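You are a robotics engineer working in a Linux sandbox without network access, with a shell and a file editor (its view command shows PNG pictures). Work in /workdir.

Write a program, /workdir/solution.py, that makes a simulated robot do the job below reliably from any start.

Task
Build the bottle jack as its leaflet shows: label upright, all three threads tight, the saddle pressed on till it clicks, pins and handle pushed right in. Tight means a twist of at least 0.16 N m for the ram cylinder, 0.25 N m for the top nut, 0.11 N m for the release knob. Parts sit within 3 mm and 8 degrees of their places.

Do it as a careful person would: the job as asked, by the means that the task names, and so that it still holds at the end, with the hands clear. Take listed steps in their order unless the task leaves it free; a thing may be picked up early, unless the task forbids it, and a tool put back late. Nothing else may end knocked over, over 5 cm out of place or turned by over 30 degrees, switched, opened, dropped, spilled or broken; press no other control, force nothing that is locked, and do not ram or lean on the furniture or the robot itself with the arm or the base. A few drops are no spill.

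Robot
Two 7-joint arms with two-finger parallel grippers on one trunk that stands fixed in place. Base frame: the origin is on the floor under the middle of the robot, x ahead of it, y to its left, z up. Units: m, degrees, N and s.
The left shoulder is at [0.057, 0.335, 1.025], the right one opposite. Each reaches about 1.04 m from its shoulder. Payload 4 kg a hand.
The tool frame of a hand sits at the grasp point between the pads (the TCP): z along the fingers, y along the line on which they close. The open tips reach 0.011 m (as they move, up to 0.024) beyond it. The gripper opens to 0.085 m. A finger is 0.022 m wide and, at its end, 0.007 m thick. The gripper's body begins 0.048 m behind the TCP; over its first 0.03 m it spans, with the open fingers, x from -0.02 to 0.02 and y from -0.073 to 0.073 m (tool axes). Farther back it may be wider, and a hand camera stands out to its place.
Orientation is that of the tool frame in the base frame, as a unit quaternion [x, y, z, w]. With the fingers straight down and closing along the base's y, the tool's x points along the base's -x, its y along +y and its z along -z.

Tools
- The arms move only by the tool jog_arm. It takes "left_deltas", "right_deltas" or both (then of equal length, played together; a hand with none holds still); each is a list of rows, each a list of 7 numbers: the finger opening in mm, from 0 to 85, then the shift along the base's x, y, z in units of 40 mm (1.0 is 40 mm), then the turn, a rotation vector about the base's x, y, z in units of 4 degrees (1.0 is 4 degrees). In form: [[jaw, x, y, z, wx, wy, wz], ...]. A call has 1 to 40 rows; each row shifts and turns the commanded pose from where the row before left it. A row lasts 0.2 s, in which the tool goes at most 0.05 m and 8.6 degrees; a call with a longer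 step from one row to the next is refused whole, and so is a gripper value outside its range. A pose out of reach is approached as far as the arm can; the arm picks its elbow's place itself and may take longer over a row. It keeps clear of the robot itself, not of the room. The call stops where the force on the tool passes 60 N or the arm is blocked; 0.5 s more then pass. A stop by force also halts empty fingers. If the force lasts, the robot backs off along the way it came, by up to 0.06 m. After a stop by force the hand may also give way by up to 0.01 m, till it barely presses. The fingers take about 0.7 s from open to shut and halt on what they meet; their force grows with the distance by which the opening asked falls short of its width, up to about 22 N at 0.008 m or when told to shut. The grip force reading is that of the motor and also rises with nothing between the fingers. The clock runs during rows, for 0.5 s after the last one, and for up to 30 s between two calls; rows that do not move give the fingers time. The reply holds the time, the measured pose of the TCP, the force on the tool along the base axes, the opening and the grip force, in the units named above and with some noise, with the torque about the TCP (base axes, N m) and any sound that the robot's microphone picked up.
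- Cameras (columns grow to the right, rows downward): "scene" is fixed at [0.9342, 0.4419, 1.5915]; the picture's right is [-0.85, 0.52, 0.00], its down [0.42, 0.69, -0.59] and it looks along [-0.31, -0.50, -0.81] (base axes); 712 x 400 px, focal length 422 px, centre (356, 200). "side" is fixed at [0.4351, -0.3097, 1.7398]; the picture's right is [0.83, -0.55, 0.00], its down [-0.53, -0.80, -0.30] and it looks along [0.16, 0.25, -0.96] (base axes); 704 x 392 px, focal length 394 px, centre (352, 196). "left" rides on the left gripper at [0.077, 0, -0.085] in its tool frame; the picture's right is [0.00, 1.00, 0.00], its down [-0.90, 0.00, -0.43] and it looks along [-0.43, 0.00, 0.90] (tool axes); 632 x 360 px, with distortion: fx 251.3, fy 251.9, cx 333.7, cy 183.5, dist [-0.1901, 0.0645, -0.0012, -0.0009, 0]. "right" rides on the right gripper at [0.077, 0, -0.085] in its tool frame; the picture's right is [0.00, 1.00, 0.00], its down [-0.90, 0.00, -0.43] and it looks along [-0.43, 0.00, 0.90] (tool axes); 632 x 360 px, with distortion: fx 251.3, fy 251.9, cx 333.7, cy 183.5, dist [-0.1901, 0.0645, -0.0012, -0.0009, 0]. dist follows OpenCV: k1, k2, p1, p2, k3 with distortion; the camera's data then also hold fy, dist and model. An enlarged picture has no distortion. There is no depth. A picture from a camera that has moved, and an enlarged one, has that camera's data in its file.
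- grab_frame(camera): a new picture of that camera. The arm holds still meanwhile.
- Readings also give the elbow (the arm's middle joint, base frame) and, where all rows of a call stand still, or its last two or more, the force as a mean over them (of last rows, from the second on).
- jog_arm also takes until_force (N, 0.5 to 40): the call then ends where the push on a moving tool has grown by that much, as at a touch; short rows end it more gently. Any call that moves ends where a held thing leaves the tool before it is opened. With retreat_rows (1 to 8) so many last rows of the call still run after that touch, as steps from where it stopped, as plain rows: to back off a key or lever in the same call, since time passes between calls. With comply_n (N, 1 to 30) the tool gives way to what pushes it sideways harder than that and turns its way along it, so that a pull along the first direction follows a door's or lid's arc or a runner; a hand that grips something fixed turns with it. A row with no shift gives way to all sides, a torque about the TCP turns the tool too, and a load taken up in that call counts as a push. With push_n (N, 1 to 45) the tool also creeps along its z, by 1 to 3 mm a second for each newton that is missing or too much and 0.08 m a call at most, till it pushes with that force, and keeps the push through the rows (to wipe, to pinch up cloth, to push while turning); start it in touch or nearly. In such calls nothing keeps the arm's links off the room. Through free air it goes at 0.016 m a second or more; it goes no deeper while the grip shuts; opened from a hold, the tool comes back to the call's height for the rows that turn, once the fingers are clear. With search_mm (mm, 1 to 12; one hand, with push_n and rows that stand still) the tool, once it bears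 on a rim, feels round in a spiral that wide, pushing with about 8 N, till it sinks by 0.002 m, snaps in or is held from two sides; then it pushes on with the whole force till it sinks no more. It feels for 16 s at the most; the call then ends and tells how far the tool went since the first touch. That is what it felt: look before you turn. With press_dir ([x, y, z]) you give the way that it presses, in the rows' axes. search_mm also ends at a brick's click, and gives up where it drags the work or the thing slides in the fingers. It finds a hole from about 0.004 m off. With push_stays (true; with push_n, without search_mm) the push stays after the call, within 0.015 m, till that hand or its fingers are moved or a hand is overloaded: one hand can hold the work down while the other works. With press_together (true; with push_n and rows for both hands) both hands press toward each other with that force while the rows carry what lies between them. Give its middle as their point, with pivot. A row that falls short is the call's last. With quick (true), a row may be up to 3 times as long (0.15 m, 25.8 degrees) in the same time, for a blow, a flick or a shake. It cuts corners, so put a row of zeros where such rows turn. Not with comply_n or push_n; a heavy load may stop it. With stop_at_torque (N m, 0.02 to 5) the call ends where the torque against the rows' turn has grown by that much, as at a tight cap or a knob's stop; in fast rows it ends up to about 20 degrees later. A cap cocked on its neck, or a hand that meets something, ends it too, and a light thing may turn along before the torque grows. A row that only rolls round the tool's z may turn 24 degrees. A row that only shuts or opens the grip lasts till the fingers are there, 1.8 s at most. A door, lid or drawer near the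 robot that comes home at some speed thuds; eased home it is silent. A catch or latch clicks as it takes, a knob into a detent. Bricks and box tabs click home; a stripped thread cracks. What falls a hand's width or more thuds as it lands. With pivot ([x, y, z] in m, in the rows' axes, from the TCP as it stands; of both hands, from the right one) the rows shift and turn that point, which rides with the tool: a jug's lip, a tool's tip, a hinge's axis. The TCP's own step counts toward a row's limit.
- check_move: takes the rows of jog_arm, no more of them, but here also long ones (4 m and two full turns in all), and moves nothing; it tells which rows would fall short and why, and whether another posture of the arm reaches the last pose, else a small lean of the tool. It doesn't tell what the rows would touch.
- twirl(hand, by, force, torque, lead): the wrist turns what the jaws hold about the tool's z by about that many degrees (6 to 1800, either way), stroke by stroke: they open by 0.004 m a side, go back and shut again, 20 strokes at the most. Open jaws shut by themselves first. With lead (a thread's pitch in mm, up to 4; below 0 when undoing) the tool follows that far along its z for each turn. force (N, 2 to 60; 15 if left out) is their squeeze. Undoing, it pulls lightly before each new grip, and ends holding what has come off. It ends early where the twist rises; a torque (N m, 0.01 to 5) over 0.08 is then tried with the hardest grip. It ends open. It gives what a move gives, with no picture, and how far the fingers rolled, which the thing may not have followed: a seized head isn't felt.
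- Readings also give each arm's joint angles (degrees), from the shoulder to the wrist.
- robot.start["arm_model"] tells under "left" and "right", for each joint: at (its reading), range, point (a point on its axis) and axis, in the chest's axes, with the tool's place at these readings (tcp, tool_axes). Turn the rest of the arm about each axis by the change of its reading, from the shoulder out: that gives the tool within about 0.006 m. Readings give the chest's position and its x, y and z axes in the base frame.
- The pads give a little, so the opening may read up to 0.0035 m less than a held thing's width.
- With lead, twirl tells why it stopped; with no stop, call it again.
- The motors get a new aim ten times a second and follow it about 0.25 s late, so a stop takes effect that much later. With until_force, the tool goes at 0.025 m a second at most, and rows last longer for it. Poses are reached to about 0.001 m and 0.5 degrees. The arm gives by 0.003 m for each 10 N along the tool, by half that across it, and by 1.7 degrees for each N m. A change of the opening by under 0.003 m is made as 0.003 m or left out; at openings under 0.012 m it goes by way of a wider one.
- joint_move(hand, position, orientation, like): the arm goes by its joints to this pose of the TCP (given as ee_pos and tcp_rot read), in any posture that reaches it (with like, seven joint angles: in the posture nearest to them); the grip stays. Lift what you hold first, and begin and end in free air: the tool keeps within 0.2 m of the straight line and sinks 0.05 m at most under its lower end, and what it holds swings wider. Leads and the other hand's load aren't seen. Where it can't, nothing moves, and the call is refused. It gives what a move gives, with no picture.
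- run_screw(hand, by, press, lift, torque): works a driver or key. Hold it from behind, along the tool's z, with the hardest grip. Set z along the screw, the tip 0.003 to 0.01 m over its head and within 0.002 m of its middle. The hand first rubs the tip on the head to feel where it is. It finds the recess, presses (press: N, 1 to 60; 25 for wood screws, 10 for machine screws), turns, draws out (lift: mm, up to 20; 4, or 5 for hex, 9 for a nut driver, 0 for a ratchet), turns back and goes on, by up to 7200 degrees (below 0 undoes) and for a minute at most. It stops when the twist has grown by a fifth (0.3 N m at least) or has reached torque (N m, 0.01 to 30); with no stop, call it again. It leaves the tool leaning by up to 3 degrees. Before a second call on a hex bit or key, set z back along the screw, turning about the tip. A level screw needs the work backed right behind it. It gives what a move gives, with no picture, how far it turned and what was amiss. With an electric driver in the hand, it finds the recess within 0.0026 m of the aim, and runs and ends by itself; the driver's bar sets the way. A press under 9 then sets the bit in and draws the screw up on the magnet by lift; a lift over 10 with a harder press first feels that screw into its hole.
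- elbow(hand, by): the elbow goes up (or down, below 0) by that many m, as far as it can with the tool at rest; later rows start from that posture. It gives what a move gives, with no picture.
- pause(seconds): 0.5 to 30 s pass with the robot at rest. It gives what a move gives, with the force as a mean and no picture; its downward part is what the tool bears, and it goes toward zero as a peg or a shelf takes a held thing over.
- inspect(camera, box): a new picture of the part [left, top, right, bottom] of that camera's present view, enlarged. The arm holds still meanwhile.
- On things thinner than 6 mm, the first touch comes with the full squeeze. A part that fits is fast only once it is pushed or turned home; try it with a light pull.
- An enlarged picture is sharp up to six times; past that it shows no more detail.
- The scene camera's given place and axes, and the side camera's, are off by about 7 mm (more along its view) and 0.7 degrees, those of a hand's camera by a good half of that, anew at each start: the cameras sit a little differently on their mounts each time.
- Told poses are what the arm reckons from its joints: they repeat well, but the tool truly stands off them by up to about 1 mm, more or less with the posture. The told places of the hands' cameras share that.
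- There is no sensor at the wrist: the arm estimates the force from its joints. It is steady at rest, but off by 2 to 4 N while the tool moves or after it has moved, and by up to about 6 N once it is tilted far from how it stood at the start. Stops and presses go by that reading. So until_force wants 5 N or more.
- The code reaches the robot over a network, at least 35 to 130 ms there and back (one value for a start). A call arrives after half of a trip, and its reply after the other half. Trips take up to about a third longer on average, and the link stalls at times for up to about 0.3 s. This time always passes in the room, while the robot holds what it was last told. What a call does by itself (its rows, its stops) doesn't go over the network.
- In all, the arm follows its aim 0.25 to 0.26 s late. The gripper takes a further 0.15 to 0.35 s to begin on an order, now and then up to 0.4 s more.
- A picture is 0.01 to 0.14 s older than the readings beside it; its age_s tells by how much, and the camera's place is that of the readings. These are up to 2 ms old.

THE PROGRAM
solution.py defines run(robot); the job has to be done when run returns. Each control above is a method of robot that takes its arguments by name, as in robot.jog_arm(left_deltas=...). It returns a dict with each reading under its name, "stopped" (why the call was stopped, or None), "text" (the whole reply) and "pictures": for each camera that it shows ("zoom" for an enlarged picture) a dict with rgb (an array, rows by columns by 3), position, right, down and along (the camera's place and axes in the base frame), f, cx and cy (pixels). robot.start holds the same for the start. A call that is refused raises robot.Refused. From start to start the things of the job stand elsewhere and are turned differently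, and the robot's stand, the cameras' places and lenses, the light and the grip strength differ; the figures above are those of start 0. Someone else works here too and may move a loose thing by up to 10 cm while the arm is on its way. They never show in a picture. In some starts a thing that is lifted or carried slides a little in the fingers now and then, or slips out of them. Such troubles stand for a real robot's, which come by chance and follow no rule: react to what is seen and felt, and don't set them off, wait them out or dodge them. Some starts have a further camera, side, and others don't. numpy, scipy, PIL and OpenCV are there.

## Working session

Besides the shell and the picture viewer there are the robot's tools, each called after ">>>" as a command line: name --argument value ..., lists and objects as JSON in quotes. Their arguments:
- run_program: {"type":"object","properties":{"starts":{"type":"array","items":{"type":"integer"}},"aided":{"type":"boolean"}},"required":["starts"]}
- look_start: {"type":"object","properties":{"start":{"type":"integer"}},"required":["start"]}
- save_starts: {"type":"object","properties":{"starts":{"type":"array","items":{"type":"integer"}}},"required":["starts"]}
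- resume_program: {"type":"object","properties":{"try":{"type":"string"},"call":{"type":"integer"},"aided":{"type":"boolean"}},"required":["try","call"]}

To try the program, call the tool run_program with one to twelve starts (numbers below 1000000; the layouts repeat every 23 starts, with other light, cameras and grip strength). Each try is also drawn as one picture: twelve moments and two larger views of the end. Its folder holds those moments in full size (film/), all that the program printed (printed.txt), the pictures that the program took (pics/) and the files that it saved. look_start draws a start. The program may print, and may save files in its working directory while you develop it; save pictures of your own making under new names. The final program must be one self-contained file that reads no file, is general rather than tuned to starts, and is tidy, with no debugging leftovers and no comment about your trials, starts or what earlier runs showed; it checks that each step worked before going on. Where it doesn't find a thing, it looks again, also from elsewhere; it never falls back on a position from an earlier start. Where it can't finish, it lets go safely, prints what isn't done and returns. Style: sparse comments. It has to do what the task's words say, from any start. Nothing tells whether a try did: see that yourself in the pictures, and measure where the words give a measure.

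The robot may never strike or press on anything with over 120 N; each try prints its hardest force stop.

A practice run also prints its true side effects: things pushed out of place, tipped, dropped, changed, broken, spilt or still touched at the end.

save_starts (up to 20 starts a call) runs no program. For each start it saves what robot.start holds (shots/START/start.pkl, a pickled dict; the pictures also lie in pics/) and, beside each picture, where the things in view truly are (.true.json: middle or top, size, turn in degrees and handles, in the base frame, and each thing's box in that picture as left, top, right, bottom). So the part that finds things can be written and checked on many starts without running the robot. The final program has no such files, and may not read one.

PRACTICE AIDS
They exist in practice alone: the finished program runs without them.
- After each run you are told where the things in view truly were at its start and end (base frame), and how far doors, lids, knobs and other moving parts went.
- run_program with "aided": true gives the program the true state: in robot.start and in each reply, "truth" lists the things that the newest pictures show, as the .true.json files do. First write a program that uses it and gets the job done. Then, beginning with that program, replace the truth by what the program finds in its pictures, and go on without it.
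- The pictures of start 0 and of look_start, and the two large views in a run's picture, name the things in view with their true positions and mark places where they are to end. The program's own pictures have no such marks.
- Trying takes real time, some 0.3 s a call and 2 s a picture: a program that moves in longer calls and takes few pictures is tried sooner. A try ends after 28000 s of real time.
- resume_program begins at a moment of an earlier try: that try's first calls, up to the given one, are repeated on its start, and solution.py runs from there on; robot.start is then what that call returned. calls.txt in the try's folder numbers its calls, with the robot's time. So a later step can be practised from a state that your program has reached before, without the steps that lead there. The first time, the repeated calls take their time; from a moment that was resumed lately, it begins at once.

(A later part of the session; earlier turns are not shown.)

```bash
cd /workdir && cat src/20_vision.py src/40_parts.py
```

```text
# ---------------------------------------------------------------- pictures

GREY, BLACK, RED, YELLOW, BLUE = range(5)


def direction(normals):
    return np.round(np.arctan2(normals[:, 1], normals[:, 0]) * 12 / np.pi).astype(int) % 12


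def camera_pose(picture):
    return frame(picture["position"], picture["down"], picture["along"])


class View:
    """An undistorted picture with its camera's pose and the solids that stand in its way."""

    def __init__(self, picture, T, screens=(), white=None):
        self.rgb, self.white = picture["rgb"], white
        self.f, self.centre = picture["f"], np.array([picture["cx"], picture["cy"]]) - 0.5
        self.T, self.screens = T, list(screens)
        self.size = np.array(self.rgb.shape[1::-1])
        self.blank = np.zeros(self.rgb.shape[:2], bool)
        self.levels, self.stacks = {}, {}

    @property
    def eye(self):
        return self.T[:3, 3]

    def project(self, points):
        c = (points - self.eye) @ self.T[:3, :3]
        depth = np.maximum(c[..., 2], 0.01)
        return c[..., :2] / depth[..., None] * self.f + self.centre, depth

    def inside(self, uv, border=3):
        column, row = np.clip(uv, 0, self.size - 1).astype(int).T
        return ((uv > border) & (uv < self.size - 1 - border)).all(-1) & ~self.blank[row, column]

    def colours(self, points):
        uv = self.project(points)[0].astype(np.float32).reshape(len(points), -1, 2)
        rgb = cv2.remap(self.rgb, uv, None, cv2.INTER_LINEAR, borderMode=cv2.BORDER_REPLICATE)
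        return rgb.reshape(points.shape).astype(float)

    def tints(self, points, black=0.75):
        r, g, b = ((self.colours(points) + 10) / self.white).T
        return np.select([r > 1.6 * g, r > 1.45 * b, b > 1.35 * r, g < black], [RED, YELLOW, BLUE, BLACK], GREY)

    def tinted(self, thing, T, others, black=0.75):
        """For each point that shows of the thing at T, whether it has one of the thing's colours."""
        skin = apply(T, thing.skin)
        shows = self.inside(self.project(skin)[0]) & ~hidden(skin, self.eye, thing.shape.placed(T) + self.screens + others)
        return list(np.isin(self.tints(skin[shows], black), thing.tints)) if shows.any() else []

    def neutral(self):
        pixels = self.rgb[::4, ::4][~self.blank[::4, ::4]] + 10.0
        order = np.argsort(pixels[:, 0] / pixels[:, 2])
        return np.median(pixels[order[len(order) // 10:len(order) // 3]], axis=0)

    def slopes(self, level):
        """Slopes of log brightness in each colour at half size per level, in units of the picture's grain."""
        if level not in self.levels:
            image = self.rgb.astype(np.float32)
            for _ in range(level):
                image = cv2.pyrDown(image)
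            image = np.log(cv2.GaussianBlur(image, (0, 0), 0.6 if level else 1.0) + 30)
            gx, gy = (cv2.Sobel(image, cv2.CV_32F, k, 1 - k, scale=0.125) for k in (1, 0))
            grain = max(np.percentile(np.sqrt((gx * gx + gy * gy).sum(2)), 35), 0.003)
            self.levels[level] = gx / grain, gy / grain
        return self.levels[level]

    def keep_shared(self, other):
        """Drops the edges that another picture of the same size does not have in the same place."""
        for level in range(4):
            own, theirs = np.array(self.slopes(level)), np.array(other.slopes(level))
            self.levels[level] = np.where((own ** 2).sum((0, 3), keepdims=True) < (theirs ** 2).sum((0, 3), keepdims=True), own, theirs)

    def outlines(self, level):
        """For each of twelve directions, how much an edge stands out near each pixel."""
        if level not in self.stacks:
            gx, gy = self.slopes(level)
            xx, xy, yy = (gx * gx).sum(2), (gx * gy).sum(2), (gy * gy).sum(2)
            layers = []
            for a in np.radians(np.arange(0, 180, 15)):
                across = np.maximum(xx * np.cos(a) ** 2 + xy * np.sin(2 * a) + yy * np.sin(a) ** 2, 0)
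                clean = np.maximum(np.sqrt(across) - 1.5 * np.sqrt(np.maximum(xx + yy - across, 0)), 0) ** 2
                near = cv2.dilate((clean / (clean + 9)).astype(np.float32), np.ones((3, 3)))
                layers.append(np.pad(near - 0.7 * cv2.GaussianBlur(near, (0, 0), 6), 1))
            self.stacks[level] = np.array(layers)
        return self.stacks[level]

    def claim(self, shape, T, others):
        """Takes the edges of a known thing out of the search for the others."""
        uv, normal, _, _, inside = self.lay(T, shape.seen(T, self.eye, others))
        stack = self.outlines(1)
        layers, (columns, rows) = direction(normal[inside]), np.round(uv[inside] / 2).astype(int).T + 1
        for k, i, j in product((-1, 0, 1), range(-2, 3), range(-2, 3)):
            stack[(layers + k) % 12, rows + i, columns + j] = 0

    def lay(self, T, edges):
        """Where the edges fall in the picture: points, normals, depths and weights, and which fall inside."""
        at = apply(T, edges.at)
        uv, depth = self.project(at)
        tangent = self.project(at + edges.along @ T[:3, :3].T * 1e-4)[0] - uv
        foreshortening = np.minimum(np.linalg.norm(tangent, axis=1) * depth / self.f / 1e-4, 1)
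        normal = unit(tangent)[:, ::-1] * (1, -1)
        return uv, normal, depth, edges.weight * foreshortening, self.inside(uv) & (depth > 0.02)

    def search(self, uv, normal, spread):
        """The offset along each normal to the edge that the picture shows near it, and how sure that is."""
        level = int(np.clip(np.log2(max(spread, 1) / 1.8), 0, 3))
        scale = 2 ** level
        spread = max(spread / scale, 1.1)
        steps = np.arange(-int(2.5 * spread) - 2, int(2.5 * spread) + 3)
        line = uv[:, None] / scale + normal[:, None] * steps[:, None]
        tangent = (normal[:, ::-1] * (1, -1))[:, None]
        gx, gy = (sum(cv2.remap(g, (line + k * tangent).astype(np.float32), None, cv2.INTER_LINEAR)
                      for k in (-1.5, 0, 1.5)) / 3 for g in self.slopes(level))
        nx, ny = normal[:, None, None, 0], normal[:, None, None, 1]
        across = np.linalg.norm(gx * nx + gy * ny, axis=2)
        lengthwise = np.linalg.norm(gy * nx - gx * ny, axis=2)[:, 1:-1]
        a, b, c = across[:, :-2], across[:, 1:-1], across[:, 2:]
        offset = steps[1:-1] + np.clip(0.5 * (c - a) / np.maximum(2 * b - a - c, 1e-6), -0.5, 0.5)
        clean = np.maximum(b - 1.5 * lengthwise, 0) * (b >= a) * (b > c)
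        strength = clean ** 2 / (clean ** 2 + 9)
        near = strength * np.exp(-0.5 * (offset / spread) ** 2)
        pull = near * np.sqrt(clean)
        return scale * (pull * offset).sum(1) / (pull.sum(1) + 1e-9), near.max(1)


Fit = namedtuple("Fit", "T score length")
COARSE = (4, 2.5, 1.5, 0.8, 0.45, 0.3)
FINE = (1.5, 0.8, 0.45, 0.3)


def match(view, T, edges, spread):
    """For each edge sample: how a small motion of the shape shifts it, how far off it is, its weight and sureness.
    The last column of the motion is a swelling of the whole outline."""
    uv, normal, depth, weight, inside = view.lay(T, edges)
    if inside.sum() < 4:
        return np.zeros((0, 7)), np.zeros(0), np.zeros(0), np.zeros(0)
    uv, normal, depth, weight, at = (a[inside] for a in (uv, normal, depth, weight, edges.at))
    offset, sure = view.search(uv, normal, spread * view.f / np.median(depth))
    pull = np.c_[normal, -(normal * (uv - view.centre)).sum(1) / view.f] @ view.T[:3, :3].T @ T[:3, :3]
    swell = (normal * (uv - uv.mean(0))).sum(1)
    return np.c_[pull, np.cross(at, pull), unit(swell) * len(swell) ** 0.5], offset * depth / view.f, weight, sure


def solve(measure, T, give, spreads, swell=0.25):
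    """Moves T, held to its start by give, till the matches that measure(T, spread) lists agree.
    The outline may look swell mm too large or small, so its size says little about its distance."""
    start, spring = T, give @ adjoint(T)
    stiffness = block_diag(spring.T @ spring, (swell * MM) ** -2)
    for spread in np.repeat(spreads, 3) * MM:
        J, off, weight, sure = map(np.concatenate, zip(*measure(T, spread)))
        w = weight * sure / (6 * MM * spread ** 2)
        H = J.T @ (J * w[:, None]) + stiffness
        T = T @ from_twist(np.linalg.solve(H, J.T @ (w * off) - stiffness[:, :6] @ twist_of(inv(start) @ T))[:6])
    overall, floor = weight @ sure / (weight.sum() + 5 * MM), np.eye(3) * (0.02 * weight.sum() + MM)
    found, expected = (J[:, :3].T @ (J[:, :3] * w[:, None]) for w in (weight * sure, weight))
    weakest = np.linalg.eigvals(np.linalg.solve(expected + floor, found + overall * floor)).real.min()
    return Fit(T, float(overall + weakest) / 2, float(weight.sum()))


def fit(shape, T, views, give, others=(), spreads=COARSE):
    shown = {}

    def measure(T, spread):
        if spread not in shown:
            shown[spread] = [shape.seen(T, v.eye, [*v.screens, *others], 600) for v in views]
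        return [match(v, T, edges, spread) for v, edges in zip(views, shown[spread])]
    return solve(measure, T, give, spreads)


def mosaic(views, low, high, level, pixel=0.8 * MM):
    """Joins pictures taken from one spot into one that looks straight down on the area from low to high."""
    eye = views[0].eye
    grid = np.stack(np.meshgrid(np.arange(high[1], low[1], -pixel), np.arange(high[0], low[0], -pixel)), -1)
    points = np.dstack([grid[..., ::-1], np.full(grid.shape[:2], level)]).astype(np.float32)
    total, weights = np.zeros(points.shape, np.float32), np.zeros(points.shape[:2], np.float32)
    for view in views:
        uv = view.project(points)[0].astype(np.float32)
        weight = np.clip(np.minimum(uv, view.size - 1 - uv).min(2), 0, 40) ** 2 * view.f ** 2
        total += cv2.remap(view.rgb, uv, None, cv2.INTER_LINEAR) * weight[..., None]
        weights += weight
    picture = {"rgb": (total / np.maximum(weights, 1e-9)[..., None]).astype(np.uint8), "f": (eye[2] - level) / pixel,
               "cx": (high[1] - eye[1]) / pixel + 0.5, "cy": (high[0] - eye[0]) / pixel + 0.5}
    view = View(picture, frame(eye, -X, -Z), views[0].screens)
    view.blank = cv2.dilate((weights == 0).astype(np.uint8), np.ones((7, 7))) > 0
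    return view


def vote(shape, T, view, xs, ys, level):
    """How well the edges of a mosaic bear out the shape at T, shifted by each of xs and each of ys."""
    edges = shape.seen(T, view.eye, count=72)
    uv, normal, depth, weight, _ = view.lay(T, edges)
    stack, scale = view.outlines(level), 2 ** level
    rows, columns = (np.clip(np.round((uv[:, [k]] - np.outer(view.f / depth, steps)) / scale) + 1, 0, size - 1).astype(int)
                     for k, steps, size in zip((1, 0), (xs, ys), stack.shape[1:]))
    index = ((direction(normal)[:, None] * stack.shape[1] + rows) * stack.shape[2])[:, :, None] + columns[:, None]
    return np.tensordot(weight / (weight.sum() + 1e-9), stack.take(index), 1)


def hunt(shape, rests, views, low, high, count=8):
    """The likeliest poses of the shape between low and high; each rest is a pose and how far to turn it."""
    level = 2 if shape.radius > 0.1 else 1
    step, found, best = 1.2 * MM * 2 ** level, [], []
    cells = np.ceil((np.array(high) - low) / (0.35 if level == 2 else 0.19)).astype(int)
    xs, ys = (np.array_split(np.arange(a, b, step), n) for a, b, n in zip(low, high, cells))
    for rest, span in rests:
        width = np.linalg.norm(apply(rest, shape.hull)[:, :2], axis=1).max()
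        for yaw in np.linspace(0, span, int(np.radians(span) * width / (2 * step)) + 1, endpoint=False):
            for x, y in product(xs, ys):
                T = shift(x.mean(), y.mean()) @ turn(Z, yaw) @ rest
                votes = sum(vote(shape, T, view, x - x.mean(), y - y.mean(), level) for view in views)
                for _ in range(2):
                    i, j = np.unravel_index(votes.argmax(), votes.shape)
                    found.append((votes[i, j], shift(x[i] - x.mean(), y[j] - y.mean()) @ T))
                    votes[max(i - 5, 0):i + 6, max(j - 5, 0):j + 6] = -1
    for _, T in sorted(found, key=lambda f: -f[0])[:600]:
        if len(best) < count and all(norm(apply(T - B, shape.centre)) > 12 * MM or apart(T, B)[1] > 20 for B in best):
            best.append(T)
    return best


# ---------------------------------------------------------------- the parts, their places and the ways to hold them

TABLE = 0.74
ROUND = range(0, 360, 15)
TILTS = range(-165, 181, 15)
STEEL = (GREY, BLACK)
Hold = namedtuple("Hold", "T width gap spot cost dip", defaults=(EYE,))


def pinches(width, length, F, spins=(0,), offsets=(0,), bites=(3, 6, 10), sides=(-5, 0, 5), tilts=TILTS, gap=12, toll=0):
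    """Ways to pinch a strip along F's z axis; the fingertips go past the aim by bite, tilted about the closing axis."""
    tip, found = tip_reach(width), []
    strip = np.outer(np.linspace(-0.5, 0.5, 61) * length * MM, Z)
    for spin, offset, bite, side, tilt in product(spins, offsets, bites, sides, tilts):
        T = mm(z=offset) @ turn(Z, spin) @ turn(Y, 180 - tilt) @ mm(side, 0, bite - tip)
        x, _, z = apply(inv(T), strip).T / MM
        on = (abs(x) < 9) & (z < tip - 1) & (z > tip - 36)
        if on.mean() * length > 3.5:
            found.append(Hold(F @ T, width, gap, apply(F, strip[on].mean(0)), toll + 5 / (on.mean() * length) + abs(side) / 20))
    return found


def wall_pinches(radius):
    """Ways to take a ring's wall between the corners of the pads, which dip on to what it lies on.
    On a pedestal they close at a slant, so that one corner gets in between the ring and the spigot."""
    holds = []
    for slant, tilt, side in product((0, 30, 35), (25, 35, 45), (1, -1)):
        wall = mm(0, side * radius, 2) @ turn(X, -side * slant) @ mm(z=1)
        tool = turn(Y, 180 + tilt) @ mm(11, 0, -tip_reach(4))
        dip = inv(tool) @ mm(0, side * slant / 30, -4.5) @ tool
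        holds.append(Hold(wall @ tool, 4, 9, pos(wall), 0.5 * (slant == 30), dip))
    return holds


def pokes(top, tilts, opening):
    """Ways to set the fingertips on the trailing end of a part: flat if they are open, else with their front edge."""
    return [Hold(mm(z=top) @ turn(Y, 180 - tilt) @ mm(0 if opening else -11 * np.sign(tilt), 0, -tip_reach(opening)),
                 opening, 0, Z * top * MM, 0) for tilt in tilts]


def twists(width, tips, gap=10):
    return [Hold(mm(z=tips + tip_reach(width)) @ turn(Y, 180), width, gap, Z * tips * MM, 0)]


def suits(shape, hold):
    """Whether the part keeps out of the fingers' way and off the rest of the hand."""
    points = apply(inv(hold.T), shape.hull)
    x, y, z = points.T / MM
    beside = abs(y) - hold.width / 2
    in_way = (abs(x) < 12) & (beside > 0.9) & (beside < hold.gap / 2 + 7.5) & (z < tip_reach(hold.width))
    at_palm = (abs(x) < 32) & (z < -46)
    return not (in_way | at_palm).any() and clearance(points, gripper(round(hold.width))[1], 2 * MM).min() > 0.6 * MM


class Grips:
    """A set of holds, each of which may be taken at any of these spins about the part's z axis."""

    def __init__(self, holds, spins=ROUND):
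        self.holds = holds
        self.tools = np.array([turn(Z, a) for a in spins])[:, None] @ np.array([hold.T for hold in holds])
        self.spots = np.array([apply(turn(Z, a), [hold.spot for hold in holds]) for a in spins])
        self.costs = np.array([hold.cost for hold in holds])
        self.corners = np.array([hand_corners(round(hold.width)) for hold in holds])

    def shun(self, failed):
        """Makes a hold that failed, and those like it, dearer."""
        gaps = np.array([apart(hold.T, failed.T) for hold in self.holds])
        self.costs = self.costs + np.exp(-((gaps / (6 * MM, 20)) ** 2).sum(1))


class Thing:
    """Something on the bench. Its rests are the ways that it can lie, each with the span of yaws that look different.
    A fit has to score more than bar to tell it from its empty seat."""
    soft = False

    def __init__(self, name, shape, rests, tints=STEEL, seat=None, bar=0.36):
        self.name, self.shape, self.tints, self.seat, self.bar = name, shape, tints, seat, bar
        self.rests = [(self.grounded(R), span) for R, span in rests]
        self.skin, self.T, self.fitted, self.misses = shape.hull, None, False, []

    def grounded(self, R):
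        x, y, _ = apply(R, self.shape.centre)
        return shift(-x, -y, -apply(R, self.shape.hull)[:, 2].min()) @ R

    @property
    def centre(self):
        return apply(self.T, self.shape.centre)

    @property
    def solids(self):
        return [] if self.T is None else self.shape.placed(self.T)


class Part(Thing):
    """A part of the jack. It goes down its z axis to goal, a pose on the base, and meets the part named into
    entry mm before that. It is let go at one of shorts mm before it, comes to rest drop mm before it and may sag."""

    def __init__(self, name, shape, rests, holds, goal, entry, shorts=(0,), into="base", spins=ROUND, clear=0,
                 drop=0, sag=EYE, play=1.2, middle=None, overhang=25, soft=False, **known):
        super().__init__(name, shape, rests, **known)
        self.holds, self.spins, self.goal, self.into, self.soft = holds, spins, goal, into, soft
        self.entry, self.clear, self.shorts, self.overhang = entry, max(entry, clear), shorts, overhang
        self.drop, self.sag, self.play = drop, sag, play
        self.middle = shape.centre if middle is None else np.array(middle) * MM
        self.either_end, self.offered, self.doubted = shape is CYLINDER, False, False
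        if soft:
            self.skin = circle(shape.solids[0].size[:2].mean(), 3.5 * MM, 60)

    @cached_property
    def grips(self):
        return Grips([hold for hold in self.holds() if self.soft or suits(self.shape, hold)], self.spins)

    def reversed(self):
        return self.T @ turn(Y, 180, self.shape.centre)


def tipped(*degrees):
    return [(turn(Y, d), 360 if d % 180 else 0) for d in degrees]


def pin(name, seat, y):
    return Part(name, PIN, tipped(84.5, 180), lambda: pinches(16, 9, mm(z=35), offsets=(0, 3, 6), bites=(4, 6, 9), gap=9),
                mm(20.5, y, 85) @ turn(Y, -90), 30, (7, 12), drop=12, middle=(0, 0, 24), tints=(YELLOW, *STEEL), bar=0.48,
                seat=("pump board", mm(-63, seat, 34.6) @ turn(Y, -90)))


def catalogue():
    """The boards, the base and the parts in the order of the leaflet."""
    flat, wood = [(EYE, 360)], (YELLOW, RED)
    lever_rests = flat + [(R, 360) for R in (turn(Y, 90), turn(Y, -90), turn(Y, 180), turn(X, 90), turn(X, -90))]
    return [
        Thing("seal board", SEAL_BOARD, flat, wood),
        Thing("pump board", PUMP_BOARD, flat, wood),
        Thing("base", BASE, flat, (RED,)),
        Part("release knob", KNOB, tipped(0, 62, 90, 180), lambda: pinches(25, 10, mm(z=21.5)),
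             mm(-43, -44, 17.5), 8, (3,), clear=10.5, drop=3, middle=(0, 0, 20), seat=("pump board", mm(98, 4, 6.5))),
        Part("O-ring", O_RING, tipped(0), lambda: wall_pinches(26),
             mm(z=19.8) @ turn(Z, 7.5), 20, (16,), soft=True, tints=(BLACK,), bar=0.42, seat=("seal board", mm(-91, -45, 27))),
        Part("ram cylinder", CYLINDER, tipped(90, 0),
             lambda: pinches(31.8, 112, mm(z=59), offsets=(0, 12, 24, 48), bites=(6, 10, 18), sides=(0,)),
             mm(z=16), 14, (4.5,), drop=4.5, overhang=18, seat=("seal board", mm(91, -46, 6))),
        Part("oil tank", TANK, tipped(0, 90, 180),
             lambda: pinches(55.6, 98, mm(z=50), ROUND, (0, 25, 42), (10,), (0,), range(-135, 136, 15), gap=16),
             mm(z=23), 8, spins=(0,), clear=111, tints=(RED, YELLOW), seat=("seal board", mm(88, 42, 18))),
        Part("ram", RAM, tipped(0, 90, 180),
             lambda: pinches(24, 146, mm(z=74.5), offsets=(0, 15, 52, 62), bites=(5, 10), sides=(0,)),
             mm(z=16), 118, (0, 45), "ram cylinder", overhang=15, tints=(YELLOW, *STEEL), seat=("seal board", mm(8, 52, 6))),
        Part("top nut", NUT, [(EYE, 60), (turn(Y, 180), 0), *tipped(90)],
             lambda: pinches(44, 13, mm(z=19.5)) + pinches(56.4, 10, mm(z=6), (0, 15, 30, 45), toll=0.4),
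             mm(z=123), 42, (4,), "ram", range(0, 360, 60), drop=4, seat=("seal board", mm(2, -40, 18))),
        Part("wiper ring", WIPER, tipped(0), lambda: wall_pinches(14.6),
             mm(z=144.9), 20, (19,), "ram", soft=True, tints=(BLUE,), bar=0.42, seat=("seal board", mm(-79, 52, 27))),
        Part("saddle", SADDLE, tipped(0, 40, 90, 180), lambda: pinches(36, 9, mm(z=15), bites=(1.5, 3, 6)),
             mm(z=155), 10, (1,), "ram", drop=1, middle=(0, 0, 14), seat=("pump board", mm(99, 66, 8))),
        Part("plunger", PLUNGER, [(EYE, 180), (turn(Y, 180), 180), (turn(Y, 90), 360), (turn(X, 87), 360)],
             lambda: pinches(12, 22, mm(z=68), (90,), (0, 4)) + pinches(20, 20, mm(z=67.5), (0,), (0, 4), toll=0.5),
             mm(0, -84, 16), 40, (0, 22), spins=(0, 180), middle=(0, 0, 46), tints=(YELLOW, *STEEL),
             seat=("pump board", mm(38, 65, 6))),
        Part("lever", LEVER, lever_rests,
             lambda: pinches(19, 56, mm(0, -15, 14) @ ALONG_Y, (90, 270), (-19, -9, 4, 18), (4, 8), (0,))
             + pinches(25.4, 56, mm(0, -15, 12.7) @ ALONG_Y, (0, 180), (-19, -9, 4, 18), (4,), (0,), toll=0.5),
             mm(0, -54, 74), 22, (0,), "plunger", (0,), play=0.7, middle=(0, -27, 14), seat=("pump board", mm(-24.5, 65, 18))),
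        pin("post pin", 62, -54),
        pin("plunger pin", 4, -84),
        Part("handle", HANDLE, tipped(89),
             lambda: pinches(15.6, 113, mm(z=58), offsets=(7, 22, 34, 44), bites=(5, 8), sides=(0,), tilts=range(-135, 136, 15)),
             mm(0, -97.8, 87.5) @ turn(X, 90), 38.3, into="lever", sag=mm(y=-0.5) @ turn(X, 5), overhang=35, tints=(RED, *STEEL),
             seat=("pump board", mm(-95, -64.5, 37.9) @ ALONG_X))]


def room(base):
    """What stands round the work: the leaflet on its easel, the walls and the things at the far end of the bench."""
    return [block(0, 150, -310, 115, -20, 300, base @ mm(205) @ turn(Y, 22)), block(-260, 430, 380, 480, -10, 28, base),
            block(-260, 430, 480, 700, -10, 300, base), block(430, 600, -700, 700, -700, 1500, base),
            block(-700, 600, -700, -544, -700, 1500, base)]
```

```bash
cd /workdir && cat src/60_job.py
```

```text
# ---------------------------------------------------------------- the job

LOOKOUTS = [(0.50, 0.22, 1.17), (0.60, 0.21, 1.08), (0.44, 0.30, 1.10), (0.56, 0.30, 1.13)]
NUDGES = [(0, 0), (1, 0), (-1, 0), (0, 0), (0, 1), (0, -1), (2, 0), (-2, 0), (0, 2), (0, -2)]
Thread = namedtuple("Thread", "lead torque grips stroke")
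THREADS = {"release knob": Thread(1.25, 0.19, (twists(25, 15), (28, 208)), 75),
           "ram cylinder": Thread(1.5, 0.28, (twists(31.8, 92), ROUND), 0),
           "top nut": Thread(1.5, 0.38, (twists(44, 13.5), range(0, 360, 60)), 0)}
Push = namedtuple("Push", "forces floor opening tilts sweep", defaults=(1.8, 0, (0, 15, -15, 30), 0))
LEVEL_PUSH = Push((0, 10, 14), tilts=(45, 60, 75))
PUSHES = {"O-ring": Push((25, 35, 40), 6.5, 44, (0, 3, -3)), "wiper ring": Push((12, 20, 28), 1.8, 28, (0, 3, -3), 90),
          "saddle": Push((48, 48), -np.inf), "post pin": LEVEL_PUSH, "plunger pin": LEVEL_PUSH, "handle": LEVEL_PUSH}


class Job:
    def __init__(self, robot):
        self.arms = [Arm(robot, name) for name in ("left", "right")]
        self.arms[0].partner, self.arms[1].partner = self.arms[::-1]
        self.bench, self.surveys = Bench(), 0

    # ---- getting about

    def swing(self, arm, postures, T):
        *vias, q = find_route(arm, postures, self.bench.obstacles() + arm.partner.bulk(arm.partner.q))
        for via in vias:
            arm.swing(via)
        arm.swing(q, T)

    def park(self, arm):
        if np.abs(arm.q - arm.home).max() > 3:
            self.swing(arm, [arm.home], arm.park)

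    def travel(self, arm, postures, T):
        self.park(arm.partner)
        self.swing(arm, postures, T)

    def approach(self, stance):
        arm, opening = stance.arm, stance.hold.width + stance.hold.gap
        if opening < arm.opening - 3:
            arm.grip(opening)
        self.travel(arm, stance.postures[:, 0], stance.tool @ mm(z=-BACK))
        if abs(opening - arm.opening) > 3:
            arm.grip(opening)

    def close_in(self, arm, tool):
        arm.engaged = True
        legs = [(tool @ mm(z=-BACK + 10), 10), (tool @ mm(z=-7), 5), (tool, 2)]
        if not arm.glide(legs, 9) and apart(arm.T, tool)[0] > 2.5 * MM:
            raise Trouble(f"the {arm.name} hand met something on its way in")

    def let_go(self, arm):
        part, arm.load = arm.load, None
        part.T = arm.T @ arm.held
        arm.grip(arm.hold.width + arm.hold.gap * 0.7)
        self.withdraw(arm)

    def withdraw(self, arm):
        arm.glide([(arm.aim @ mm(z=-8), 3), (arm.aim @ mm(z=-BACK), 10)], None)
        arm.engaged = False

    def survey(self, due):
        """Looks over the table, from one place after another, till the base and the part that is due are found."""
        for _ in LOOKOUTS:
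            x, y, z = LOOKOUTS[self.surveys % len(LOOKOUTS)]
            self.surveys += 1
            for arm in sorted(self.arms, key=lambda arm: arm.side * arm.T[1, 3]):
                T = upright((x, y * arm.side, z), X)
                self.swing(arm, arm.linkage.easiest(T), T)
                arm.grip(85)
            self.bench.survey(self.arms, due)
            if self.bench.base.T is not None and due.T is not None:
                return
        raise Stuck(f"the {due.name if self.bench.base.T is not None else 'base'} is nowhere to be seen")

    # ---- carrying

    def starts(self, part):
        poses = [part.T] + [part.reversed()] * part.either_end
        solids, level = self.bench.obstacles(part), self.bench.level(part.centre)
        out = Z * 28 * MM
        if part.fitted:
            place = self.bench.base.T @ part.goal
            out = place[:3, 2] * (part.clear + HOVER) * MM - (part.centre - apply(place, part.shape.centre))
        leans = [turn(Y, a, part.middle) for a in ((0, 12, -12) if part.shape is LEVER else (0,))]
        return [Site(part, T, out, level, solids, lean=lean) for T in poses for lean in leans]

    def goals(self, part):
        place, solids = self.bench.base.T @ part.goal, self.bench.obstacles(part)
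        return [Site(part, place @ mm(z=short), place[:3, 2] * (part.clear + HOVER - short) * MM, TABLE, solids, 1.5 * k,
                     pos(place @ mm(z=part.clear))) for k, short in enumerate(part.shorts)]

    def stops(self, part, grips=None, count=10, drop=0):
        solids, sites, level = self.bench.obstacles(part), [], TABLE - max(drop, 8 * part.soft) * MM
        for (x, y), (k, (rest, span)) in product(self.bench.free_spots(part, count), enumerate(part.rests)):
            for yaw in range(0, span or (360 if len(part.spins) == 1 else 1), 30):
                T = shift(x, y, TABLE) @ turn(Z, yaw) @ rest
                if clearance(apply(T, part.shape.hull[::4]), solids, 0.02).min() > 0.015:
                    sites.append(Site(part, T, Z * 25 * MM, level, solids, 3 + 2 * bool(k), grips=grips))
        return sites

    def plan(self, part):
        starts, goals = self.starts(part), self.goals(part)
        move = first_move(starts, [], goals, self.arms)
        if not move or move.total > 7:
            move = first_move(starts, self.stops(part), goals, self.arms) or move
        if not move:
            raise Trouble(f"there is no way to take the {part.name} to its place")
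        return move

    def take(self, part, site, stance):
        """Picks the part up, unless a close look shows that the plan has to be made anew."""
        arm, hold = stance.arm, stance.hold
        self.approach(stance)
        part.T = site.T @ inv(site.lean)
        self.bench.spot(arm, part)
        tool = part.T @ site.lean @ inv(site.T) @ stance.tool
        distance, turned = apart(tool, stance.tool)
        if distance > 7 * MM or turned > 7:
            return False
        try:
            self.close_in(arm, tool @ hold.dip)
            self.squeeze(arm, part, hold)
        except Trouble:
            part.grips.shun(hold)
            raise
        arm.held = shift(pos(inv(arm.T) @ tool) * (1, 0, 1)) @ inv(stance.tool) @ site.T
        arm.load, arm.hold = part, hold
        part.T, part.fitted, part.offered = None, False, True
        arm.glide([(shift(unit(site.out) * 5 * MM) @ tool, 1.5), (shift(site.out) @ tool, 6)], None)
        arm.engaged = False
        return True

    def squeeze(self, arm, part, hold):
        arm.grip(0)
        if abs(arm.opening - hold.width) > 2.5:
            if arm.opening < 2 and not part.soft:
                part.misses.append(part.centre)
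            arm.grip(hold.width + hold.gap)
            raise Trouble(f"the fingers did not close on the {part.name}")

    def present_grips(self, arm):
        hold = arm.hold._replace(T=inv(arm.held), spot=apply(inv(arm.held), Z * 0.017))
        return Grips([hold], arm.load.spins)

    def set_down(self, arm, site, stance):
        part, wanted = arm.load, stance.tool @ arm.held
        self.travel(arm, stance.postures[:, -1], stance.look)
        self.bench.spot_load(arm, arm.shoot_load(Z * 15 * MM))
        wanted = shift(apply(site.T - wanted, part.shape.centre)) @ wanted
        tool = wanted @ inv(arm.held)
        arm.engaged = True
        arm.glide([(mm(z=15) @ tool, 6), (mm(z=5) @ tool, 3), (mm(z=-0.5) @ tool, 1.2)], 7)
        self.let_go(arm)
        part.T = wanted

    def set_aside(self, arm):
        """Puts the held part on a free spot of the table."""
        for count, drop in ((10, 0), (30, 4), (30, 12)):
            sites = self.stops(arm.load, self.present_grips(arm), count, drop)
            for site in sorted(sites, key=lambda site: site.toll + site.estimate(arm).min()):
                stance = site.best([arm])
                if stance.cost < np.inf:
                    return self.set_down(arm, site, stance)
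        raise Trouble(f"there is no room to put the {arm.load.name} down")

    def insert(self, arm, site, stance):
        """Leads the held part into its place, with small shifts where it catches, and lets go of it."""
        part, bench = arm.load, self.bench
        place = bench.base.T @ part.goal
        short = (inv(place) @ site.T)[2, 3] / MM
        spin = turn(Z, yaw_of(inv(place) @ stance.tool @ arm.held))
        unsure = turn(Z, 0 if part.shape is LEVER else yaw_of(inv(place) @ stance.tool @ MOUNT @ turn(Y, -90)))
        depth = 0 if part.shape is CYLINDER else short
        wall = apply(inv(arm.held), Z * tip_reach(4) * MM - X * 11 * MM)
        side = unit(wall * (1, 1, 0)) * MM
        cocked = shift(-1.2 * side) @ turn(np.cross(side, Z), 10, wall) if part.shape is WIPER else EYE
        self.travel(arm, stance.postures[:, -1], stance.look)
        for tries, nudge in enumerate(NUDGES):
            if not bench.spot_load(arm, arm.shoot_load(place[:3, 2] * 15 * MM)):
                return self.set_aside(arm)
            place = bench.spot_place(arm) @ mm(*(unsure[:2, :2] @ nudge * part.play))

            def tool(height):
                return place @ mm(z=height) @ spin @ cocked @ inv(arm.held)

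            def remaining():
                return (inv(place) @ arm.T @ arm.held)[2, 3] / MM
            if gaps(hand_points(round(arm.opening), False), tool(short)[None], bench.obstacles(), MM)[0] < -2.5 * MM:
                return self.set_aside(arm)
            heights = [(part.clear + HOVER - 3, 8), (part.entry + 3, 5), (part.entry - 5, 1.2), (depth + 5, 4), (depth, 1.2)]
            arm.engaged = True
            arm.glide([(tool(max(height, depth)), step) for height, step in heights], 7)
            if part.shape is WIPER:
                arm.move(shift((place @ spin)[:3, :3] @ side * 2.8) @ arm.aim, 1)
            on_ring = part.shape is TANK and 1.5 < remaining() < part.entry + 4
            if on_ring:
                arm.bear(-Z, 15, remaining() - 1)
            left = remaining()
            wrong_end = part.shape is CYLINDER and left < short / 2
            inside = not wrong_end and left < short + np.clip((part.entry - short) / 2, 2.5, 4) or on_ring and tries > 1
            if not inside and not wrong_end and left < part.entry - 1:
                inside = not arm.move(tool(left + 4), 1, 7)
            if inside:
                self.let_go(arm)
                part.T, part.fitted = place @ part.sag @ mm(z=min(left, part.drop)) @ spin, True
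                return
            arm.glide([(tool(min(left + 5, part.clear)), 2), (tool(part.clear + HOVER), 6), (stance.look, 8)], None)
            arm.engaged = False
            if wrong_end:
                arm.held, part.either_end = arm.held @ turn(Y, 180, CYLINDER.centre), False
                return self.set_aside(arm)
        raise Trouble(f"the {part.name} does not go in")

    def bring(self, part):
        for _ in range(8):
            if part.T is None:
                self.survey(part)
            if part.fitted:
                return
            self.carry(part, self.plan(part))
        raise Trouble(f"the {part.name} did not get to its place")

    def carry(self, part, move):
        if self.take(part, move.start, move.pick):
            put = self.set_down if move.end.target is None else self.insert
            put(move.pick.arm, move.end, move.place)

    # ---- working on a part that is in

    def stand_at(self, part, T, grips, sweep=0):
        """Takes a hand to the jack, ready to work on the part at T, and gives the arm and the tool's pose there."""
        before = self.bench.base.T
        stance = Site(part, T, np.zeros(3), TABLE, self.bench.obstacles(part), grips=grips, sweep=sweep).best(self.arms)
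        if stance.cost == np.inf:
            raise Trouble(f"no hand can get at the {part.name}")
        self.approach(stance)
        self.bench.spot_base(stance.arm)
        return stance.arm, self.bench.base.T @ inv(before) @ stance.tool

    def measure(self, part, arm, around):
        self.bench.spot_base(arm)
        height = self.bench.height(part, arm, around)
        return self.miss(part) if height is None else height

    def miss(self, part):
        part.T, part.fitted = None, False
        raise Trouble(f"the {part.name} is not on the jack")

    def screw(self, part):
        thread, place = THREADS[part.name], self.bench.base.T @ part.goal
        spin = yaw_of(inv(place) @ part.T) if part.shape is NUT else 0
        arm, tool = self.stand_at(part, place @ mm(z=part.drop) @ turn(Z, spin), Grips(*thread.grips), thread.stroke)
        before = self.measure(part, arm, (0, part.drop, part.drop + 4))
        self.close_in(arm, tool)
        rolled, tight = 0, 0
        while tight < 2:
            if rolled > 2400:
                raise Trouble(f"the {part.name} does not get tight")
            if thread.stroke and rolled:
                arm.grip(thread.grips[0][0].width + 10)
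                arm.move(shift(z=max(arm.T[2, 3] - tool[2, 3], -part.drop * MM)) @ tool)
            arm.order("twirl", None, hand=arm.name, by=thread.stroke or 720, force=15, torque=thread.torque, lead=thread.lead)
            rolled += arm.rolled()
            tight = tight + 1 if "torque asked for" in arm.text else 0
            if "nothing" in arm.text:
                raise Trouble(f"the fingers missed the {part.name}")
        arm.grip(thread.grips[0][0].width + 10)
        self.withdraw(arm)
        arm.move(tool @ mm(z=-BACK))
        if self.measure(part, arm, (0, part.drop)) > max(2, before - part.drop / 2):
            raise Trouble(f"the {part.name} is not screwed down")

    def press(self, part, push, force):
        """Pushes the part down its axis with the fingertips and gives the arm and the height at which they stopped."""
        top, place = part.shape.at[:, 2].max() / MM, self.bench.base.T @ part.goal
        axis, above = place[:3, 2], max((inv(place) @ part.T)[2, 3] / MM, part.soft * part.shorts[0]) + 6
        line = part.T if part.shape is HANDLE else frame(pos(place), part.T[:3, 1], axis)
        start = shift(axis * above * MM - axis * (axis @ (pos(line) - pos(place)))) @ line
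        arm, tool = self.stand_at(part, start, Grips(pokes(top, push.tilts, push.opening)), push.sweep)
        self.close_in(arm, tool)
        for over in (tool @ turn(Z, a) for a in sorted({0, push.sweep})):
            arm.move(over)
            arm.move(shift(-axis * (above + 2.5) * MM) @ over, 1, 6)
            reached = above + axis @ (pos(arm.T) - pos(tool)) / MM
            if force and reached > push.floor:
                reached -= arm.bear(-axis, force, reached - push.floor)
            arm.move(over, 4)
        self.withdraw(arm)
        return arm, reached

    def click(self, part):
        push = PUSHES[part.name]
        for force in push.forces:
            arm, reached = self.press(part, push, force)
            if arm.clicked:
                break
        if min(reached, self.measure(part, arm, (0, 4))) > 2:
            self.refit(part, "did not click")

    def push_home(self, part):
        push = PUSHES.get(part.name, Push((0, 12, 20)))
        for force in push.forces:
            arm, reached = self.press(part, push, force)
            height = self.measure(part, arm, range(0, 17 if part.soft else 9, 4))
            if (height if push is LEVEL_PUSH else reached) < push.floor + 0.2:
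                return
        self.refit(part, "does not go right in")

    def refit(self, part, fault):
        """Takes a part that sits badly out and puts it in anew."""
        self.carry(part, self.plan(part))
        raise Trouble(f"the {part.name} {fault}")

    def behold(self, arm, part):
        """Looks at a standing part from the robot's side; gives the picture and how high the part stands."""
        heading = unit(X - 0.6 * arm.side * Y)
        T = upright(part.centre + 0.16 * (Z - heading), heading) @ turn(Y, -25)
        self.travel(arm, arm.linkage.easiest(T), T)
        arm.grip(85)
        height = self.measure(part, arm, (0, 4, 8))
        view = arm.shoot(apply(part.T, part.shape.hull))
        view.T = shift(pos(part.T) - pos(fit(part.shape, part.T, [view], lying(part, part.T), self.bench.solids(part)).T)) @ view.T
        return view, height, pos(part.T)

    def settle_tank(self, part):
        """Turns the label to the front and pushes the tank down on its O-ring."""
        for tries, force in enumerate((28, 28, 35, 42, 45)):
            views, heights, places = zip(*(self.behold(arm, part) for arm in self.arms))
            views[0].T = shift(places[1] - places[0]) @ views[0].T
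            part.T, sure = label_pose(part.T, views, self.bench.solids(part))
            if part.T[2, 2] < 0:
                self.refit(part, "was upside down")
            off, high = yaw_of(inv(self.bench.base.T) @ part.T), np.mean(heights) > 1.2 + 0.3 * tries
            if sure and abs(off) < 4 and not high:
                return
            by, firm = np.clip(off, -100, 100), high and abs(off) < 30
            arm, tool = self.stand_at(part, part.T, Grips(twists(55.6, 58 if firm else 86, 14)), int(by))
            self.close_in(arm, tool)
            arm.grip(0)
            arm.move(tool @ turn(Z, by))
            if firm:
                arm.bear(-Z, force)
            arm.grip(68)
            self.withdraw(arm)
            part.T = part.T @ turn(Z, -by)
        self.refit(part, "does not sit right")

    def finish(self, part):
        if part.name in THREADS:
            self.screw(part)
        elif part.shape is TANK:
            self.settle_tank(part)
        elif part.soft:
            self.push_home(part)
        else:
            arm = min(self.arms, key=lambda arm: norm(pos(arm.T) - part.centre))
            height = self.measure(part, arm, sorted({0, part.drop, *part.shorts, part.entry / 2}))
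            if part.shape is SADDLE:
                self.click(part)
            elif height > 3.5 or part.name in PUSHES:
                self.push_home(part)

    # ---- the whole

    def beyond_reach(self, T):
        """By how much the jack's axis is too far away for a hand to stand upright over it."""
        return min(norm((pos(T) - arm.linkage.shoulder)[:2]) for arm in self.arms) - 0.686

    def draw_base_in(self):
        bench, base = self.bench, self.bench.base
        others, hull = bench.obstacles(base), apply(base.T, BASE.hull[::2])
        ways = pos(bench.origin) - pos(base.T) + np.array(list(product(range(-40, 1, 4), range(-40, 41, 4), [0]))) * MM
        ways = [way for way in ways * (1, 1, 0) if apart(shift(way) @ base.T, bench.origin)[0] < 0.042]
        way = max(ways, key=lambda way: clearance(np.r_[hull + way, hull + way / 2], others, 0.012).min() - norm(way) / 8
                  - 5 * max(self.beyond_reach(shift(way) @ base.T) + 3 * MM, 0))
        holds = pinches(66, 12, mm(z=24), bites=(3, 5), sides=(0,), tilts=range(-30, 31, 15))
        arm, tool = self.stand_at(Part("base", BASE, [], None, EYE, 0, middle=(0, 0, 24)), base.T, Grips(holds))
        self.close_in(arm, tool)
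        arm.grip(0)
        start = pos(arm.T)
        for _ in range(4):
            arm.move(shift((start + way - pos(arm.T)) * (1, 1, 0)) @ arm.aim, 3)
        bench.put(base, shift((pos(arm.T) - start) * (1, 1, 0)) @ base.T)
        arm.move(shift((pos(arm.T) - start) * (1, 1, 0)) @ tool, 3)
        arm.grip(78)
        self.withdraw(arm)
        bench.spot_base(arm)

    def recover(self):
        """Frees the hands: puts down what they hold and backs them out of the work."""
        for arm in self.arms:
            if arm.load:
                if arm.engaged:
                    arm.move(mm(z=25) @ arm.aim, 4, 15)
                self.set_aside(arm)
            elif arm.engaged:
                if arm.jaw == 0 and arm.opening > 2:
                    arm.grip(arm.opening + 9)
                self.withdraw(arm)

    def install(self, part):
        for attempt in range(8):
            try:
                self.recover()
                if attempt or part.T is None:
                    self.survey(part)
                for _ in range(2):
                    if self.beyond_reach(self.bench.base.T) > 0 and not any(other.fitted for other in self.bench.parts):
                        self.draw_base_in()
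                self.bring(part)
                return self.finish(part)
            except Trouble as trouble:
                print(f"{part.name}: {trouble}")
        raise Stuck(f"the {part.name} could not be fitted")

    def prepare(self):
        for arm in self.arms:
            for height in (1120, 1160, 1200):
                arm.move(mm(z=height - arm.T[2, 3] / MM) @ arm.aim, 30)
                if arm.calibrate():
                    break

    def leave(self):
        """Lets go of everything and takes the hands away."""
        with suppress(Trouble):
            self.recover()
        for arm in self.arms:
            with suppress(Trouble):
                if arm.load:
                    arm.move(shift(z=TABLE - arm.T[2, 3]) @ arm.aim, 5, 7)
                    self.let_go(arm)
        for arm in self.arms:
            try:
                self.park(arm)
            except Trouble:
                arm.move(mm(z=100) @ arm.aim, 10, 15)

    def run(self):
        steps = list(self.bench.parts)
        try:
            self.prepare()
            while steps:
                self.install(steps[0])
                steps.pop(0)
        except (Stuck, Trouble) as reason:
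            print(f"Stopped because {reason}. Not done:", ", ".join(part.name for part in steps))
        self.leave()


def run(robot):
    Job(robot).run()
```

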